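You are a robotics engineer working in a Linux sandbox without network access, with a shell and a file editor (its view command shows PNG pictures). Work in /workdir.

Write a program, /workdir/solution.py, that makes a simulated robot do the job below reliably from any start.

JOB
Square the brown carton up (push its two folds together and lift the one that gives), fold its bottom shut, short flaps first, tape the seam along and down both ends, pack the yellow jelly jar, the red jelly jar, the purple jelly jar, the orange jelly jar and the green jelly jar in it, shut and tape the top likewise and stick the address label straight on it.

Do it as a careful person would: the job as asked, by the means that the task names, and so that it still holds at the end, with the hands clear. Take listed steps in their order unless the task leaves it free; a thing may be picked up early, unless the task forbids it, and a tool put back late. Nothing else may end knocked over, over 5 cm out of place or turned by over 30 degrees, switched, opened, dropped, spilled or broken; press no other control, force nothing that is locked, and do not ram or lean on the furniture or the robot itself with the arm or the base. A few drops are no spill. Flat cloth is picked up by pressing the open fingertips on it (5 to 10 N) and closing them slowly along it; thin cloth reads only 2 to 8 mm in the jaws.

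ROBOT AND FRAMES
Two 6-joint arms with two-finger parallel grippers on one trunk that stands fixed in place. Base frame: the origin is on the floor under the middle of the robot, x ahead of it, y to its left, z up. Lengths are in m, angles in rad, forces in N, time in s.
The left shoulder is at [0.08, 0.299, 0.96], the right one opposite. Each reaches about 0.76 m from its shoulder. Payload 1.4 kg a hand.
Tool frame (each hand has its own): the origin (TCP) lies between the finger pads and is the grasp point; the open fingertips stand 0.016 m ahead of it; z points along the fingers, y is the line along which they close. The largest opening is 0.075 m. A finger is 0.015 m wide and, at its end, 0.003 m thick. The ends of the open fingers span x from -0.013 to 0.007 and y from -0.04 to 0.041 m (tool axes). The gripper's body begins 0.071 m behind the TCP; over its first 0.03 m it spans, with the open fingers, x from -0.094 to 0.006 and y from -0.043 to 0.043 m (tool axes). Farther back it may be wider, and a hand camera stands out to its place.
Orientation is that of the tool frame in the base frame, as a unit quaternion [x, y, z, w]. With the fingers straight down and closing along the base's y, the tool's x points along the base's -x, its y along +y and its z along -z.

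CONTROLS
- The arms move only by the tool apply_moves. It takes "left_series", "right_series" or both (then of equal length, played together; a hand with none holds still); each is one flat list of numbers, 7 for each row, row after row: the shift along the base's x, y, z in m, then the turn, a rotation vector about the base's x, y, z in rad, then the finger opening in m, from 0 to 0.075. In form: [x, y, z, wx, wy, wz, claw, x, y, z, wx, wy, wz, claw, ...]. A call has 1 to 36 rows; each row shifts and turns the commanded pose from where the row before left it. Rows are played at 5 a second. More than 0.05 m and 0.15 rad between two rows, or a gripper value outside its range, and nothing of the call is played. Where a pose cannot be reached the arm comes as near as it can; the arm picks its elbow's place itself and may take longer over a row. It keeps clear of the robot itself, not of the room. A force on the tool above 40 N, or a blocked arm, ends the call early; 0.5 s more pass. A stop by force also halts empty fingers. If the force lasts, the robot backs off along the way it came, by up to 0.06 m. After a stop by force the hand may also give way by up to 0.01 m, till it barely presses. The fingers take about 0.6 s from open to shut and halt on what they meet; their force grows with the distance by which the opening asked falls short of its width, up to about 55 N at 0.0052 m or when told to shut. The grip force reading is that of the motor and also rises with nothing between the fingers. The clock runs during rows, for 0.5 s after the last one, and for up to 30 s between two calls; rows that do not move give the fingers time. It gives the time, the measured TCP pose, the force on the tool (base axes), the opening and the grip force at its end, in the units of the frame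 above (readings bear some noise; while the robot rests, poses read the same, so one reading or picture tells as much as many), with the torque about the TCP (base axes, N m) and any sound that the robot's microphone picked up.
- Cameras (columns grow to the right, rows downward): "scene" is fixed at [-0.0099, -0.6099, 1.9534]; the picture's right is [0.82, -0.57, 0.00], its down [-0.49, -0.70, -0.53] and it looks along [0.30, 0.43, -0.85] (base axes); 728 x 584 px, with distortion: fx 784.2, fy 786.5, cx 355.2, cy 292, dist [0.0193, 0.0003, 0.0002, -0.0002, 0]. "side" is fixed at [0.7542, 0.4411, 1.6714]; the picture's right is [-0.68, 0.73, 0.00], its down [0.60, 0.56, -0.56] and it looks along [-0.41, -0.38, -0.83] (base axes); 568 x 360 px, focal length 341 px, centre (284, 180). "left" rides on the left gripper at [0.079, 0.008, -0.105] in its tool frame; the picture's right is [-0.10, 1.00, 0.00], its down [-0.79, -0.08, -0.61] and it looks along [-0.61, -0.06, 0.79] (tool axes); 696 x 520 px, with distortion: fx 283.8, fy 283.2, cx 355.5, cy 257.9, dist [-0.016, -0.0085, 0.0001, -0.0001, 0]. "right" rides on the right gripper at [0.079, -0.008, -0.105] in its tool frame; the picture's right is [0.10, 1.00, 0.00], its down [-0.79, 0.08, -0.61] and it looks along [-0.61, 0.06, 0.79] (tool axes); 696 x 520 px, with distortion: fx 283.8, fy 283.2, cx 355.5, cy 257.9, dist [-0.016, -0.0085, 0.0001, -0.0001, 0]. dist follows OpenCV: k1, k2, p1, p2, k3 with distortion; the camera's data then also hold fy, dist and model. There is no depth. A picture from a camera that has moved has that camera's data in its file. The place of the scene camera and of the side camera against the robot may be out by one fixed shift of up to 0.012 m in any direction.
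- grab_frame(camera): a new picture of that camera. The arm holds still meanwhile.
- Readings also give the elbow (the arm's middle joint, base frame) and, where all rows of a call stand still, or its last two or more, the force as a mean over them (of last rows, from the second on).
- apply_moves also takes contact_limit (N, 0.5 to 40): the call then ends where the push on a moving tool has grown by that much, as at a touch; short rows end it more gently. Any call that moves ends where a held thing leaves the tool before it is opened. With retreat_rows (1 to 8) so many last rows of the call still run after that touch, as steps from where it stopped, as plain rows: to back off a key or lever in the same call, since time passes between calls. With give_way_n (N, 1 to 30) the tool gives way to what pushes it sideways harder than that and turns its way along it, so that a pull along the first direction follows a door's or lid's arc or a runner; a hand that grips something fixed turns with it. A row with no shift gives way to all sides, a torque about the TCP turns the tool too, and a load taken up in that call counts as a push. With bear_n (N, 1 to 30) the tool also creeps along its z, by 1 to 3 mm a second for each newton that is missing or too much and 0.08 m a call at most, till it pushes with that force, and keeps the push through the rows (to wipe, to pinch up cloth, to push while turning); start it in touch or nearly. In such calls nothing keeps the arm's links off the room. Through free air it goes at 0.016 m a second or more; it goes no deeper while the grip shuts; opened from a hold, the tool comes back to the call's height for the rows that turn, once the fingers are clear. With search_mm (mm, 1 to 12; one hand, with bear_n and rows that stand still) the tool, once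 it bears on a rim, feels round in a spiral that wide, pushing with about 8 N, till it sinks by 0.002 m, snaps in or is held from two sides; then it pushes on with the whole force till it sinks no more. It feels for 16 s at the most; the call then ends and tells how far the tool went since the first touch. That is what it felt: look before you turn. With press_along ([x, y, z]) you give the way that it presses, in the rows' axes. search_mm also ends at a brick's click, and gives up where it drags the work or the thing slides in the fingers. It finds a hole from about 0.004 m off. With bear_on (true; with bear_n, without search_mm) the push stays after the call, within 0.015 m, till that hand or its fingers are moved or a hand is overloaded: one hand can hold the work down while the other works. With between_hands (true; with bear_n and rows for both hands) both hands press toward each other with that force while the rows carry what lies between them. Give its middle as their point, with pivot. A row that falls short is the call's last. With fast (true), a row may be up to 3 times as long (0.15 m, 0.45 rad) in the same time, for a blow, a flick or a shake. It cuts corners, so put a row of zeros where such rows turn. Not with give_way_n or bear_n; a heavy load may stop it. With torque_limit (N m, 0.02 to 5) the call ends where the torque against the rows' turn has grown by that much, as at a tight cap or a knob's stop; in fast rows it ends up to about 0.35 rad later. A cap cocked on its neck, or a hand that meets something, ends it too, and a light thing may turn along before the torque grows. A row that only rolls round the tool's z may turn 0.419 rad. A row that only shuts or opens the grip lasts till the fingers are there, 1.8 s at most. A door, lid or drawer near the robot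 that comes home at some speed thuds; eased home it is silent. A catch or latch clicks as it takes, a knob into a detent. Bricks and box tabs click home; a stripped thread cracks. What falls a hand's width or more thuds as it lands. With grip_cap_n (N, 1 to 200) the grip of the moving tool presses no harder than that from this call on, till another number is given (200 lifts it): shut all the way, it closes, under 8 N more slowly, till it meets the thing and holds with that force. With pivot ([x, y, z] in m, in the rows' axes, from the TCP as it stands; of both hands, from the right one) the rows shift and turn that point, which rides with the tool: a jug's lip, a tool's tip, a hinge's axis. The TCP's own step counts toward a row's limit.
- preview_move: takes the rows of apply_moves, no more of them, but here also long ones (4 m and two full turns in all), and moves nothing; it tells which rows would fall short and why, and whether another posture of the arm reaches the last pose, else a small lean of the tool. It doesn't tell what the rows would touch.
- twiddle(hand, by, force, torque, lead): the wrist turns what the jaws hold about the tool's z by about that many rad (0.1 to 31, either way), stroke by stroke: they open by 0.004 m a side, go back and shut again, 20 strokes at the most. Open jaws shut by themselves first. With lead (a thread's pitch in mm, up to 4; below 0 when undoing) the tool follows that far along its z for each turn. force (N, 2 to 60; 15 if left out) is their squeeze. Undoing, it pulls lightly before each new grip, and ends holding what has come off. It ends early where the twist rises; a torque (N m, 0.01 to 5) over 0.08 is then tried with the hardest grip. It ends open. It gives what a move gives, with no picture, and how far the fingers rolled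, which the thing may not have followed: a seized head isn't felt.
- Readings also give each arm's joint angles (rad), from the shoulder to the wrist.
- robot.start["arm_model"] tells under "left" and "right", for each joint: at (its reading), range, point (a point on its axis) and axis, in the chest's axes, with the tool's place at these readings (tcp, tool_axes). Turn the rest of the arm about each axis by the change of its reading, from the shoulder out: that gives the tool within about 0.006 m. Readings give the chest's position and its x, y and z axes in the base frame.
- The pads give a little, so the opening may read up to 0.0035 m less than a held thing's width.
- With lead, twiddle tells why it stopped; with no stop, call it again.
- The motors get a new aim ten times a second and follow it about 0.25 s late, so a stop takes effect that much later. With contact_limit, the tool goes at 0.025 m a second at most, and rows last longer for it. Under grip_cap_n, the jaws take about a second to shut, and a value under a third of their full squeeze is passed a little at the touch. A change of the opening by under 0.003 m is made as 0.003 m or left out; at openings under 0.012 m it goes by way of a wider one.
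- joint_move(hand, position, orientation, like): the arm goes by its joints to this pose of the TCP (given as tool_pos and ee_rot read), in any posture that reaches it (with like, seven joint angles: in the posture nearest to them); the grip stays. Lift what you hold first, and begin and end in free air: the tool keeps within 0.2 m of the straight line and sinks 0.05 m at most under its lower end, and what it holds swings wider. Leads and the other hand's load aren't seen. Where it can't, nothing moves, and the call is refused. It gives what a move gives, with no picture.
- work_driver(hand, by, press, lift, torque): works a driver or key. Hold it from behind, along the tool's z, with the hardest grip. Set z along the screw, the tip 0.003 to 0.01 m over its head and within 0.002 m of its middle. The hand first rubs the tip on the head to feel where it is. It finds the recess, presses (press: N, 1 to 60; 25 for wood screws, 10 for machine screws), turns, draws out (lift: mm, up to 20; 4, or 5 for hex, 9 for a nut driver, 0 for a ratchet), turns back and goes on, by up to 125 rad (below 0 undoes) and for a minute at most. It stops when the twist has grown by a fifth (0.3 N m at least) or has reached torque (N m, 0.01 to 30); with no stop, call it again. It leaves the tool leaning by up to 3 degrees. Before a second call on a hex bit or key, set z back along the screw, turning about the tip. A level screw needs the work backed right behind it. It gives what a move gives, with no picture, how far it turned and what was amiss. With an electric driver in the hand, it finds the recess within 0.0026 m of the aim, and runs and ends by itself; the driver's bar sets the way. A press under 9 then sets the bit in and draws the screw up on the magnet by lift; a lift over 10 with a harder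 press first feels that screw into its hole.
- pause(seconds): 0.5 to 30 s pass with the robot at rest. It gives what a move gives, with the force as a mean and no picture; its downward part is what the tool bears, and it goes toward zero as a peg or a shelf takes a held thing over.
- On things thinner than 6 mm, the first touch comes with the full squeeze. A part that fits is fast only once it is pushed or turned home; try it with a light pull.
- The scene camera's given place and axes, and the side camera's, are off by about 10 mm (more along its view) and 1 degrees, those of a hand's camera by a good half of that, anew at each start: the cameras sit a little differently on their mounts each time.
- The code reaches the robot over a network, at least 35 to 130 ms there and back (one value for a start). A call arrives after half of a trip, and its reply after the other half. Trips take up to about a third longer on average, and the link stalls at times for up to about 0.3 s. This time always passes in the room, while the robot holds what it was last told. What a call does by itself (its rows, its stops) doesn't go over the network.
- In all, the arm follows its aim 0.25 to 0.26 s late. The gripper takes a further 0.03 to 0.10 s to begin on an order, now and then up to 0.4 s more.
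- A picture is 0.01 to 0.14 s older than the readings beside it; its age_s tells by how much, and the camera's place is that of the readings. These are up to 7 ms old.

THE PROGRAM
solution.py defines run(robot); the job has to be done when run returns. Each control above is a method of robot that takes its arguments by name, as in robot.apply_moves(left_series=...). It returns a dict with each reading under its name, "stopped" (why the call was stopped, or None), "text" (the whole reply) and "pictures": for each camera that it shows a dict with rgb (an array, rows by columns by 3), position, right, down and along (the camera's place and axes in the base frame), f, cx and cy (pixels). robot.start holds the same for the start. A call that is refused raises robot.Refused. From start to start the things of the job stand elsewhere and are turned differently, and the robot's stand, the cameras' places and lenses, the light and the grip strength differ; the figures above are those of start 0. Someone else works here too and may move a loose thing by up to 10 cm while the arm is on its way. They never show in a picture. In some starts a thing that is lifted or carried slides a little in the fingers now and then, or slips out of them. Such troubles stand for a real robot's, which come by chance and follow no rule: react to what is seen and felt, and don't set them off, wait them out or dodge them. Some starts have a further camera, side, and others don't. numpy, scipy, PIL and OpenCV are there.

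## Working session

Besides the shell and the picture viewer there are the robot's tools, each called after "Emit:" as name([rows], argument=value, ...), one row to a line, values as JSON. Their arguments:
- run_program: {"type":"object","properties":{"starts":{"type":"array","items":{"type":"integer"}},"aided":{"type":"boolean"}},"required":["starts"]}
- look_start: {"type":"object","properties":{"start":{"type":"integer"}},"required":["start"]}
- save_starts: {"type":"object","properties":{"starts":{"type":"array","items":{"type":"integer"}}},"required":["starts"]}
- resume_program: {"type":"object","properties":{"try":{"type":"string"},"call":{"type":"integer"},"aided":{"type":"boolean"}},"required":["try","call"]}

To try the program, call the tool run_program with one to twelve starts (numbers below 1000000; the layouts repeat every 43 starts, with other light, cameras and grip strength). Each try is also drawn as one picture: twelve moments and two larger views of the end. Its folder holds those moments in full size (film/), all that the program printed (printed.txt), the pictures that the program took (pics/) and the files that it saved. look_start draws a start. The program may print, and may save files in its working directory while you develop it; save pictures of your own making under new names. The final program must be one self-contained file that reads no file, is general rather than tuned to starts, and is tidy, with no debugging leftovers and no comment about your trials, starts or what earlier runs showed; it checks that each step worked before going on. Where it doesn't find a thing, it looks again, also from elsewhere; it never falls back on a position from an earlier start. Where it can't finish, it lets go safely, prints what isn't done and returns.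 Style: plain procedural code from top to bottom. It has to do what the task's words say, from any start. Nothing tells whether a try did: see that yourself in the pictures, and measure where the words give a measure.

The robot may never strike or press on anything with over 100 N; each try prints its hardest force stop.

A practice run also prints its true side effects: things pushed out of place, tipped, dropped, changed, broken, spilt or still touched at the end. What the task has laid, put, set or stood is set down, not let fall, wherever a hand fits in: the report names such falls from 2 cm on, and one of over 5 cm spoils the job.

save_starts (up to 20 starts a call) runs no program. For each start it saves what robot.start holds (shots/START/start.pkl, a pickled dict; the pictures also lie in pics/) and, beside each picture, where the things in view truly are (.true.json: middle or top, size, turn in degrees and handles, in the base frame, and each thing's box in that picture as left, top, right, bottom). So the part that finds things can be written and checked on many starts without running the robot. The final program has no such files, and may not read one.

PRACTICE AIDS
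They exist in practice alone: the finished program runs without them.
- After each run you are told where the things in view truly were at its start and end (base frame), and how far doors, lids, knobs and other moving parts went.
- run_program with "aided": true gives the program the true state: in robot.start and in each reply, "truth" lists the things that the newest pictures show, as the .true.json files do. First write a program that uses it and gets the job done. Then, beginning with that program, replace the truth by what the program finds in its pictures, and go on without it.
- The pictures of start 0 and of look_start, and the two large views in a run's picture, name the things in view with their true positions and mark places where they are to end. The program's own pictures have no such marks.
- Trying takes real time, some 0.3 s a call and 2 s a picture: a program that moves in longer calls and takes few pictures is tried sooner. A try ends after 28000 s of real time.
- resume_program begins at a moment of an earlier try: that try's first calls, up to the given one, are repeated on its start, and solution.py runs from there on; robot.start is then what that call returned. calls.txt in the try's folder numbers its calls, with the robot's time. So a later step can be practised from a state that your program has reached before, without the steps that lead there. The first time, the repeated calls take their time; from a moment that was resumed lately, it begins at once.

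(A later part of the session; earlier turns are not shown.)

```bash
cd /workdir && wc -l src/* dev/*.py
```

```text
   241 src/a_base.py
   222 src/b_motion.py
   100 src/c_room.py
    33 src/d_carton.py
   172 src/e_see.py
   115 src/f_find.py
    65 dev/ba.py
    69 dev/ba3.py
    22 dev/cam.py
    21 dev/chk1.py
    30 dev/data.py
    31 dev/dry.py
    33 dev/fit.py
    48 dev/gauge.py
    62 dev/geo.py
    22 dev/gunk.py
    44 dev/kin.py
    15 dev/kp.py
   267 dev/lib.py
    93 dev/lib0.py
    15 dev/mont.py
    27 dev/ortho.py
    13 dev/resid.py
    33 dev/search1.py
    27 dev/search2.py
    20 dev/search3.py
    33 dev/search4.py
    19 dev/search5.py
    27 dev/search6.py
    26 dev/search7.py
     8 dev/t.py
    16 dev/t1.py
    19 dev/t2.py
    11 dev/t3.py
    14 dev/t4.py
    28 dev/t5.py
    14 dev/t6.py
  2055 total
```

```bash
cd /workdir && cat src/a_base.py src/b_motion.py
```

```text
from types import SimpleNamespace

import cv2
import numpy as np
from scipy import ndimage
from scipy.linalg import block_diag
from scipy.optimize import least_squares
from scipy.sparse import coo_matrix
from scipy.sparse.csgraph import connected_components
from scipy.spatial.distance import cdist
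from scipy.spatial.transform import Rotation

LEFT, RIGHT = "left", "right"
HANDS = (LEFT, RIGHT)
SIDE, OTHER = {LEFT: 1.0, RIGHT: -1.0}, {LEFT: RIGHT, RIGHT: LEFT}
EX, EY, EZ = np.eye(3)
rad = np.radians


# ---------------------------------------------------------------- small geometry

def vec(*values):
    return np.array(values, float)


def unit(v):
    return np.asarray(v, float) / np.linalg.norm(v)


def turn(rotvec):
    return Rotation.from_rotvec(rotvec).as_matrix()


def rotvec(R):
    return Rotation.from_matrix(R).as_rotvec()


def rot_x(a):
    c, s = np.cos(a), np.sin(a)
    return np.array([[1, 0, 0], [0, c, -s], [0, s, c]])


def rot_y(a):
    c, s = np.cos(a), np.sin(a)
    return np.array([[c, 0, s], [0, 1, 0], [-s, 0, c]])


def rot_z(a):
    c, s = np.cos(a), np.sin(a)
    return np.array([[c, -s, 0], [s, c, 0], [0, 0, 1]])


def tool_axes(z, x):
    """Tool orientation with the fingers along z and the camera's side toward x."""
    z = unit(z)
    x = unit(np.asarray(x, float) - z * np.dot(x, z))
    return np.column_stack([x, np.cross(z, x), z])


def pointing(yaw=0.0, tilt=0.0, roll=0.0):
    """Fingers down, tilted outward along the heading yaw, then rolled (degrees)."""
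    return rot_z(rad(yaw)) @ rot_y(-rad(tilt)) @ np.diag([-1.0, 1.0, -1.0]) @ rot_z(-rad(roll))


# ---------------------------------------------------------------- arm kinematics
# Joints: base yaw, shoulder, elbow, wrist pitch, wrist yaw, roll.

ARM_BASE = {LEFT: vec(0.06, 0.3, 0.96), RIGHT: vec(0.06, -0.3, 0.96)}
SHOULDER, UPPER_ARM, FOREARM, WRIST = 0.02, 0.264, vec(0.245, 0, 0.06), 0.074
WRIST_TO_TCP = vec(0.044, 0, 0.1663)
TOOL_AT_ZERO = rot_y(np.pi / 2)
JOINT_LOW = vec(-2.5, -1.536, 0.035, -1.536, -1.536, -2.059)
JOINT_HIGH = vec(2.5, 2.059, 3.054, 1.536, 1.536, 2.059)
BACKLASH = rad([0.135, 0, 0, 0, 0.03, 0.035])
STIFFNESS = vec(80, 80, 80, 10, 10, 10)
FLEX = rad([0.03, 0.03, 0.025, 0.25, 0.65, 0.3])
WIDE, TIP, NO_PUSH, NO_LOAD = 0.075, vec(0, 0, 0.016), np.zeros(6), (0.0, np.zeros(3))


def links(hand, q):
    """Shoulder, elbow and wrist with the axes of the links that follow them, then the tool's pose."""
    A = rot_z(q[0])
    shoulder, upper = ARM_BASE[hand] + A[:, 0] * SHOULDER, A @ rot_y(q[1])
    elbow, fore = shoulder + upper[:, 2] * UPPER_ARM, upper @ rot_y(q[2] - np.pi / 2)
    wrist, last = elbow + fore @ FOREARM, fore @ rot_y(q[3])
    R = last @ rot_z(q[4]) @ rot_x(q[5]) @ TOOL_AT_ZERO
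    return (shoulder, upper), (elbow, fore), (wrist, last), (wrist + last[:, 0] * WRIST + R @ WRIST_TO_TCP, R)


def forward(hand, q):
    return links(hand, q)[3]


def inverse(hand, p, R):
    """Joint angles for a pose, and by how much the arm could still stretch."""
    w = p - R @ WRIST_TO_TCP - ARM_BASE[hand]
    yaw = np.arctan2(w[1], w[0])
    M = rot_z(-yaw) @ R @ TOOL_AT_ZERO.T
    side = np.arcsin(np.clip(M[1, 0], -1, 1))
    pitch = (np.arctan2(-M[2, 0], M[0, 0]) + np.pi / 2) % (2 * np.pi) - np.pi / 2
    N = (rot_y(pitch) @ rot_z(side)).T @ M
    out = np.hypot(w[0], w[1]) - WRIST * np.cos(pitch) - SHOULDER
    up = w[2] + WRIST * np.sin(pitch)
    a, b, d = UPPER_ARM, np.linalg.norm(FOREARM), np.hypot(out, up)
    shoulder = np.pi / 2 - np.arctan2(up, out) - np.arccos(np.clip((a * a + d * d - b * b) / (2 * a * d), -1, 1))
    elbow = np.arccos(np.clip((d * d - a * a - b * b) / (2 * a * b), -1, 1)) + np.arctan2(FOREARM[2], FOREARM[0])
    q = vec(yaw, shoulder, elbow, pitch - shoulder - elbow + np.pi / 2, side, np.arctan2(N[2, 1], N[1, 1]))
    return q, a + b - d


def joint_readings(hand, reply):
    j, s = reply[hand + "_joint angles"], SIDE[hand]
    return vec(-s * j[0], j[1], j[3], j[4], s * (j[5] - np.pi / 2), -s * j[6])


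def sag(q):
    """How far the links hang behind their motors under the arm's own weight."""
    forearm = q[1] + q[2] - np.pi / 2
    pitch = forearm + q[3]
    on_yaw = -0.48 * np.sin(pitch) * np.sin(q[4])
    on_pitch = np.cos(pitch) * (1.14 + 0.48 * np.cos(q[4]))
    on_elbow = on_pitch + 20.3 * (rot_y(forearm) @ FOREARM)[0]
    on_shoulder = on_elbow + 8.5 * np.sin(q[1])
    return rad([0, 0.3 + 0.03 * on_shoulder, 0.15 + 0.025 * on_elbow, 0.25 * on_pitch + 0.15 * np.tanh(on_pitch / 0.03),
                0.65 * on_yaw + 0.06 * np.tanh(on_yaw / 0.03), 0])


# ---------------------------------------------------------------- cameras

def lens(picture):
    K = np.array([[picture["f"], 0, picture["cx"]], [0, picture.get("fy", picture["f"]), picture["cy"]], [0, 0, 1]])
    return K, np.array(picture.get("dist", np.zeros(5)), float)


def camera_axes(picture):
    return Rotation.from_matrix(np.column_stack([picture["right"], picture["down"], picture["along"]])).as_matrix()


def normalised(picture, pixels):
    K, dist = lens(picture)
    xy = cv2.undistortPoints(np.asarray(pixels, float).reshape(-1, 1, 2), K, dist).reshape(-1, 2)
    return np.column_stack([xy, np.ones(len(xy))])


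def features(picture):
    grey = cv2.createCLAHE(2.0, (6, 6)).apply(cv2.cvtColor(picture["rgb"], cv2.COLOR_RGB2GRAY))
    mask = np.full(grey.shape, 255, np.uint8)
    fingers = np.array([[-105, -55], [-55, -55], [-60, 100], [50, 100], [45, -55], [95, -55],
                        [235, 110], [205, 400], [-235, 400], [-255, 110]])
    cv2.fillPoly(mask, [(fingers * picture["f"] / 284 + [picture["cx"], picture["cy"]]).astype(np.int32)], 0)
    points, descriptors = cv2.SIFT_create(1800, contrastThreshold=0.02).detectAndCompute(grey, mask)
    if len(points) < 10:
        return np.zeros((0, 3)), np.zeros((0, 128), np.float32)
    return normalised(picture, [k.pt for k in points]), np.sqrt(descriptors / descriptors.sum(1, keepdims=True))


def matches(a, b):
    """Index pairs of the features that two pictures share and that fit one rigid motion."""
    if min(len(a[0]), len(b[0])) < 10:
        return []
    likeness = a[1] @ b[1].T
    rows, best = np.arange(len(likeness)), likeness.argmax(1)
    mutual = likeness.argmax(0)[best] == rows
    first = likeness[rows, best].copy()
    likeness[rows, best] = 0
    keep = np.flatnonzero(mutual & (1 - first < 0.6 * (1 - likeness.max(1))))
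    if len(keep) < 15:
        return []
    _, fits = cv2.findEssentialMat(a[0][keep, :2], b[0][best[keep], :2], np.eye(3), cv2.RANSAC, 0.999, 0.003, 400)
    if fits is None or fits.sum() < 12:
        return []
    return [(k, best[k]) for k in keep[fits[:, 0] > 0]]


def tracks(views):
    """For each feature seen in several views: its ray in each view, and which views show it."""
    found = [features(v) for v in views]
    first = np.cumsum([0] + [len(f[0]) for f in found])
    links = np.array([(first[i] + a, first[j] + b) for i in range(len(views)) for j in range(i)
                      for a, b in matches(found[i], found[j])], int).reshape(-1, 2)
    count, track = connected_components(coo_matrix((np.ones(len(links)), links.T), (first[-1], first[-1])), False)
    view = np.repeat(np.arange(len(views)), np.diff(first))
    rays, seen = np.ones((count, len(views), 3)), np.zeros((count, len(views)), int)
    rays[track, view] = np.vstack([f[0] for f in found])
    np.add.at(seen, (track, view), 1)
    keep = (seen.max(1) == 1) & (seen.sum(1) >= 2)
    return rays[keep], seen[keep] > 0


def hand_camera_pose(view, errors):
    """True place and axes of a hand's camera, given that arm's twelve errors."""
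    q = view["joints"]
    p, R = forward(view["hand"], q + sag(q) + view["slack"] + errors[:6])
    return p + R @ (view["mount"][0] + errors[6:9]), R @ turn(errors[9:12]) @ view["mount"][1]


def solve_errors(views):
    """Bundle adjustment: the joint offsets and camera mounts under which all shared features line up."""
    n = len(views)
    rays, seen = tracks(views)
    spread = np.r_[np.tile(np.r_[rad([2, 0.2, 0.2, 4, 4, 3]), [0.004] * 3, rad([0.5] * 3)], 2),
                   np.tile([0.0003] * 3 + [0.001] * 3, n)]

    def poses(x):
        out = [hand_camera_pose(v, x[:12] if v["hand"] == LEFT else x[12:24]) for v in views]
        own = x[24:].reshape(n, 6)
        return np.array([c for c, _ in out]) + own[:, :3], turn(own[:, 3:]) @ np.array([A for _, A in out])

    x = np.zeros(len(spread))
    for step, scale in enumerate(np.repeat([20, 8, 3, 1.5, 1.0, 0.7, 0.7], 4)):
        place, axes = poses(x)
        if step <= 16 and step % 4 == 0:
            d = np.einsum("nij,pnj->pni", axes, rays / np.linalg.norm(rays, axis=2, keepdims=True))
            across = (np.eye(3) - d[..., None] * d[..., None, :]) * seen[..., None, None]
            points = np.linalg.solve(across.sum(1) + 1e-9 * np.eye(3), (across @ place[..., None]).sum(1))[..., 0]
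        offset = points[:, None] - place
        local = np.einsum("nji,pnj->pni", axes, offset)
        depth = np.maximum(local[..., 2:], 0.05)
        miss = 284 * (local[..., :2] / depth - rays[..., :2])
        size = np.linalg.norm(miss, axis=2)
        ahead = ~(seen & (local[..., 2] < 0.08)).any(1, keepdims=True)
        w = seen * ahead / np.hypot(scale, size)
        by_point = 284 * (w[..., None] / depth)[..., None] * (
            axes.transpose(0, 2, 1)[:, :2] - (local[..., :2] / depth)[..., None] * axes[:, None, :, 2])
        by_pose = np.concatenate([-by_point, np.cross(by_point, offset[:, :, None])], 3)
        miss *= w[..., None]
        slack = np.linalg.inv(np.einsum("pnki,pnkj->pij", by_point, by_point) + 0.25 * np.eye(3))
        shared = np.einsum("pnki,pnkj->pnij", by_pose, by_point).reshape(len(rays), 6 * n, 3)
        pull = np.einsum("pnki,pnk->pi", by_point, miss)
        H = block_diag(*np.einsum("pnki,pnkj->nij", by_pose, by_pose)) - np.tensordot(shared @ slack, shared, ([0, 2], [0, 2]))
        g = np.einsum("pnki,pnk->ni", by_pose, miss).ravel() - np.einsum("pai,pi->a", shared @ slack, pull)
        chain = np.eye(6 * n, len(x), 24)
        for k in range(24):
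            p, A = poses(x + 1e-5 * (np.arange(len(x)) == k))
            chain[:, k] = np.column_stack([p - place, rotvec(A @ axes.transpose(0, 2, 1))]).ravel() / 1e-5
        H = chain.T @ H @ chain + np.diag(spread ** -2)
        dx = -np.linalg.solve(H, chain.T @ g + x / spread ** 2)
        x += dx
        points -= np.einsum("pij,pj->pi", slack, pull + np.einsum("pai,a->pi", shared, chain @ dx))
    fits = seen & ahead & (size < 1.0)
    return {LEFT: x[:12], RIGHT: x[12:24]}, np.linalg.inv(H)[:24, :24], points[fits.sum(1) >= 3]


# ---------------------------------------------------------------- moving the arms
# Poses are given as they truly are; the arm's errors are taken out on the way to the robot.

S = SimpleNamespace()


class Trouble(Exception):
    """A step did not work."""


def begin(robot):
    S.robot, S.reply = robot, robot.start
    S.errors = {h: np.zeros(12) for h in HANDS}
    S.joints = {h: joint_readings(h, S.reply) for h in HANDS}
    S.slack = {h: np.zeros(6) for h in HANDS}
    S.trim = {h: np.zeros(6) for h in HANDS}
    S.load = {h: NO_LOAD for h in HANDS}
    S.held = {h: balls() for h in HANDS}
    S.aim = {h: (None, None, WIDE, NO_PUSH) for h in HANDS}
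    S.command = {h: read_pose(h) for h in HANDS}
    S.aim = {h: (*where(h), min(opening(h), WIDE), NO_PUSH) for h in HANDS}


def call(name, **arguments):
    reply = getattr(S.robot, name)(**arguments)
    S.reply = {**S.reply, **reply} if name == "grab_frame" else reply
    for h in HANDS:
        q = joint_readings(h, S.reply)
        S.slack[h] = np.clip(S.slack[h] - (q - S.joints[h]), -BACKLASH, BACKLASH)
        S.joints[h] = q
    return reply


def read_pose(hand):
    return np.array(S.reply[hand + "_tool_pos"]), Rotation.from_quat(S.reply[hand + "_ee_rot"]).as_matrix()


def where(hand):
    q = S.joints[hand]
    return forward(hand, q + sag(q) + S.slack[hand] + S.errors[hand][:6] - FLEX * torques(hand, q, S.aim[hand][3]))


def opening(hand):
    return S.reply[hand + "_opening"]


def force(hand):
    return np.array(S.reply.get(hand + "_mean force", S.reply[hand + "_ft_force"]))


def motor_angles(hand, p, R):
    q, stretch = inverse(hand, p, R)
    return q - sag(q) - S.errors[hand][:6], stretch


def reserve(hand, p, R):
    """Least distance of any joint from its limit at this pose; below zero it is out of reach."""
    q, stretch = motor_angles(hand, p, R)
    return min((q - JOINT_LOW).min(), (JOINT_HIGH - q).min(), 8 * stretch)


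def jacobian(hand, q):
    """Motion of the fingertips and turn of the hand per joint."""
    p, R = forward(hand, q)
    moved = [forward(hand, q + 1e-5 * d) for d in np.eye(6)]
    return np.column_stack([np.r_[p1 - p + (R1 - R) @ TIP, rotvec(R1 @ R.T)] for p1, R1 in moved]) / 1e-5


def torques(hand, q, push):
    """What the joints exert to push with the fingertips and to bear the hand's load."""
    weight, middle = S.load[hand]
    lever = forward(hand, q)[1] @ (middle - TIP)
    return jacobian(hand, q).T @ (push + weight * np.r_[EZ, np.cross(lever, EZ)])


def command_for(hand, p, R, push):
    """The pose to command so that the soft arm rests at p, R while it exerts push."""
    q = motor_angles(hand, p, R)[0]
    if push.any() or S.load[hand][0]:
        q = q + torques(hand, q, push) * (1 / STIFFNESS + FLEX)
    return forward(hand, np.clip(q + S.trim[hand], JOINT_LOW, JOINT_HIGH))


def pose(hand, p=None, R=None, claw=None, push=None):
    """A waypoint; what is left out stays as the hand is aimed now."""
    if push is not None and len(push) == 3:
        push = np.r_[push, 0, 0, 0]
    return tuple(old if new is None else new for old, new in zip(S.aim[hand], (p, R, claw, push)))


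def blend(a, b, share):
    return a[0] + share * (b[0] - a[0]), turn(share * rotvec(b[1] @ a[1].T)) @ a[1]


def between(a, b, share):
    return *blend(a, b, share), b[2], a[3] + share * (b[3] - a[3])


def rows_along(paths, speed):
    """Rows for hands that pass their waypoints together, at speed m/s."""
    rows, last = {h: [] for h in paths}, {h: S.aim[h] for h in paths}
    for k in range(max(map(len, paths.values()))):
        goal = {h: path[min(k, len(path) - 1)] for h, path in paths.items()}
        count = max(max(np.linalg.norm(goal[h][0] - last[h][0]) / (speed / 5), np.linalg.norm(goal[h][3] - last[h][3]) / 3,
                        np.linalg.norm(rotvec(goal[h][1] @ last[h][1].T)) / min(0.13, 0.05 + speed / 2)) for h in paths)
        count = max(1, int(np.ceil(count - 1e-6)))
        for h in paths:
            rows[h] += [between(last[h], goal[h], (i + 1) / count) for i in range(count)]
        last = goal
    return rows


def swing(hand, goal, start=None):
    """Waypoints that take the arm to a pose by turning each joint evenly."""
    q0, q1 = (inverse(hand, *w[:2])[0] for w in (start or S.aim[hand], goal))
    return [(*forward(hand, q), *goal[2:]) for q in np.linspace(q0, q1, 1 + max(1, int(abs(q1 - q0).max() / 0.25)))[1:]]


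def play(rows, **options):
    """Plays the rows and tells why they were stopped, or None."""
    for first in range(0, len(next(iter(rows.values()))), 36):
        series, commands = {}, {}
        for h in rows:
            commands[h], numbers = [S.command[h]], []
            for p, R, claw, push in rows[h][first:first + 36]:
                (p0, R0), (p1, R1) = commands[h][-1], command_for(h, p, R, push)
                share = 1 / max(1, np.linalg.norm(p1 - p0) / 0.049, np.linalg.norm(rotvec(R1 @ R0.T)) / 0.148)
                shift, spin = share * (p1 - p0), share * rotvec(R1 @ R0.T)
                commands[h].append((p0 + shift, turn(spin) @ R0))
                numbers += [*shift, *spin, np.clip(claw, 0, WIDE)]
            series[h + "_series"] = [float(v) for v in numbers]
        stopped = call("apply_moves", **series, **options)["stopped"]
        for h in rows:
            aims = [S.aim[h]] + rows[h][first:first + 36]
            S.command[h], S.aim[h] = commands[h][-1], aims[-1]
            if stopped:
                places = np.array([c[0] for c in commands[h]])
                along = np.linspace(0, len(places) - 1.001, 20 * len(places))
                fine = np.column_stack([np.interp(along, np.arange(len(places)), column) for column in places.T])
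                k, share = divmod(along[np.linalg.norm(fine - read_pose(h)[0], axis=1).argmin()], 1)
                S.command[h] = blend(commands[h][int(k)], commands[h][int(k) + 1], share)
                S.aim[h] = between(aims[int(k)], aims[int(k) + 1], share)
        if stopped:
            return stopped
    return None


def move_both(paths, speed=0.2, **options):
    return play(rows_along(paths, speed), **options)


def move(hand, *path, speed=0.2, **options):
    return move_both({hand: path}, speed, **options)


def go(hand, p=None, R=None, claw=None, push=None, speed=0.2, **options):
    return move(hand, pose(hand, p, R, claw, push), speed=speed, **options)


def shift(hand, by, speed=0.2, **options):
    return go(hand, S.aim[hand][0] + by, speed=speed, **options)


def settle(*hands, within=0.0015):
    """Nudges the motors until friction no longer keeps the hands off their aims."""
    for _ in range(4):
        off = [h for h in hands if np.linalg.norm(where(h)[0] - S.aim[h][0]) > within]
        if not off:
            return
        for h in off:
            miss = inverse(h, *S.aim[h][:2])[0] - inverse(h, *where(h))[0]
            S.trim[h] = np.clip(S.trim[h] + 0.8 * miss, -0.08, 0.08)
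        move_both({h: [S.aim[h]] * 2 for h in off})


def anchor(hand):
    """In free air: makes the robot's commanded pose known again."""
    S.trim[hand] = np.zeros(6)
    S.command[hand] = p, R = command_for(hand, *S.aim[hand][:2], S.aim[hand][3])
    call("joint_move", hand=hand, position=p.tolist(), orientation=Rotation.from_matrix(R).as_quat().tolist())


def look(hand, picture=None):
    """A picture of a hand's camera with what is needed to place it."""
    view = dict(picture or call("grab_frame", camera=hand)["pictures"][hand])
    p, R = forward(hand, S.joints[hand])
    view.update(hand=hand, joints=S.joints[hand], slack=S.slack[hand] - FLEX * torques(hand, S.joints[hand], S.aim[hand][3]),
                claw=opening(hand), mount=(R.T @ (view["position"] - p), R.T @ camera_axes(view)),
                smooth=cv2.GaussianBlur(view["rgb"].astype(np.float32), (0, 0), 0.7))
    view["other arm"] = pose_balls(OTHER[hand], (*where(OTHER[hand]), opening(OTHER[hand])))
    return place_view(view)


def place_view(view):
    view["place"], view["axes"] = hand_camera_pose(view, S.errors[view["hand"]])
    view["free"] = free_pixels(view)
    return view


# x, y, z of the left hand, its tilt outward, its lean and its roll; the right hand mirrors them.
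SURVEY = [(0.29, 0.42, 1.00, -8, 0, -35), (0.29, 0.44, 0.95, 25, -15, 10), (0.43, 0.34, 1.04, 30, -15, -50),
          (0.35, 0.24, 0.95, 35, -35, -90), (0.39, 0.15, 0.97, 10, -30, -70), (0.47, 0.20, 1.02, 27, -5, 80),
          (0.37, 0.27, 0.93, 25, -10, 70), (0.24, 0.23, 0.95, 50, 25, 80), (0.30, 0.22, 1.02, 5, 10, 0)]


def survey_pose(hand, x, y, z, tilt, lean, roll):
    s = SIDE[hand]
    R = rot_z(np.arctan2(s * (y - 0.3), x - 0.06)) @ rot_y(-rad(tilt)) @ rot_x(rad(s * lean)) @ pointing() @ rot_z(rad(s * roll))
    return vec(x, s * y, z), R, WIDE, NO_PUSH


def calibrate():
    """Looks over the table from many sides and learns the arms' errors from the pictures."""
    views = [look(h, S.robot.start["pictures"][h]) for h in HANDS]
    for entry in SURVEY:
        move_both({h: [survey_pose(h, *entry)] * 2 for h in HANDS})
        views += [look(h) for h in HANDS]
    S.errors, S.doubt, S.points = solve_errors(views)
    S.aim = {h: (*where(h), WIDE, NO_PUSH) for h in HANDS}
    return [place_view(v) for v in views]
```

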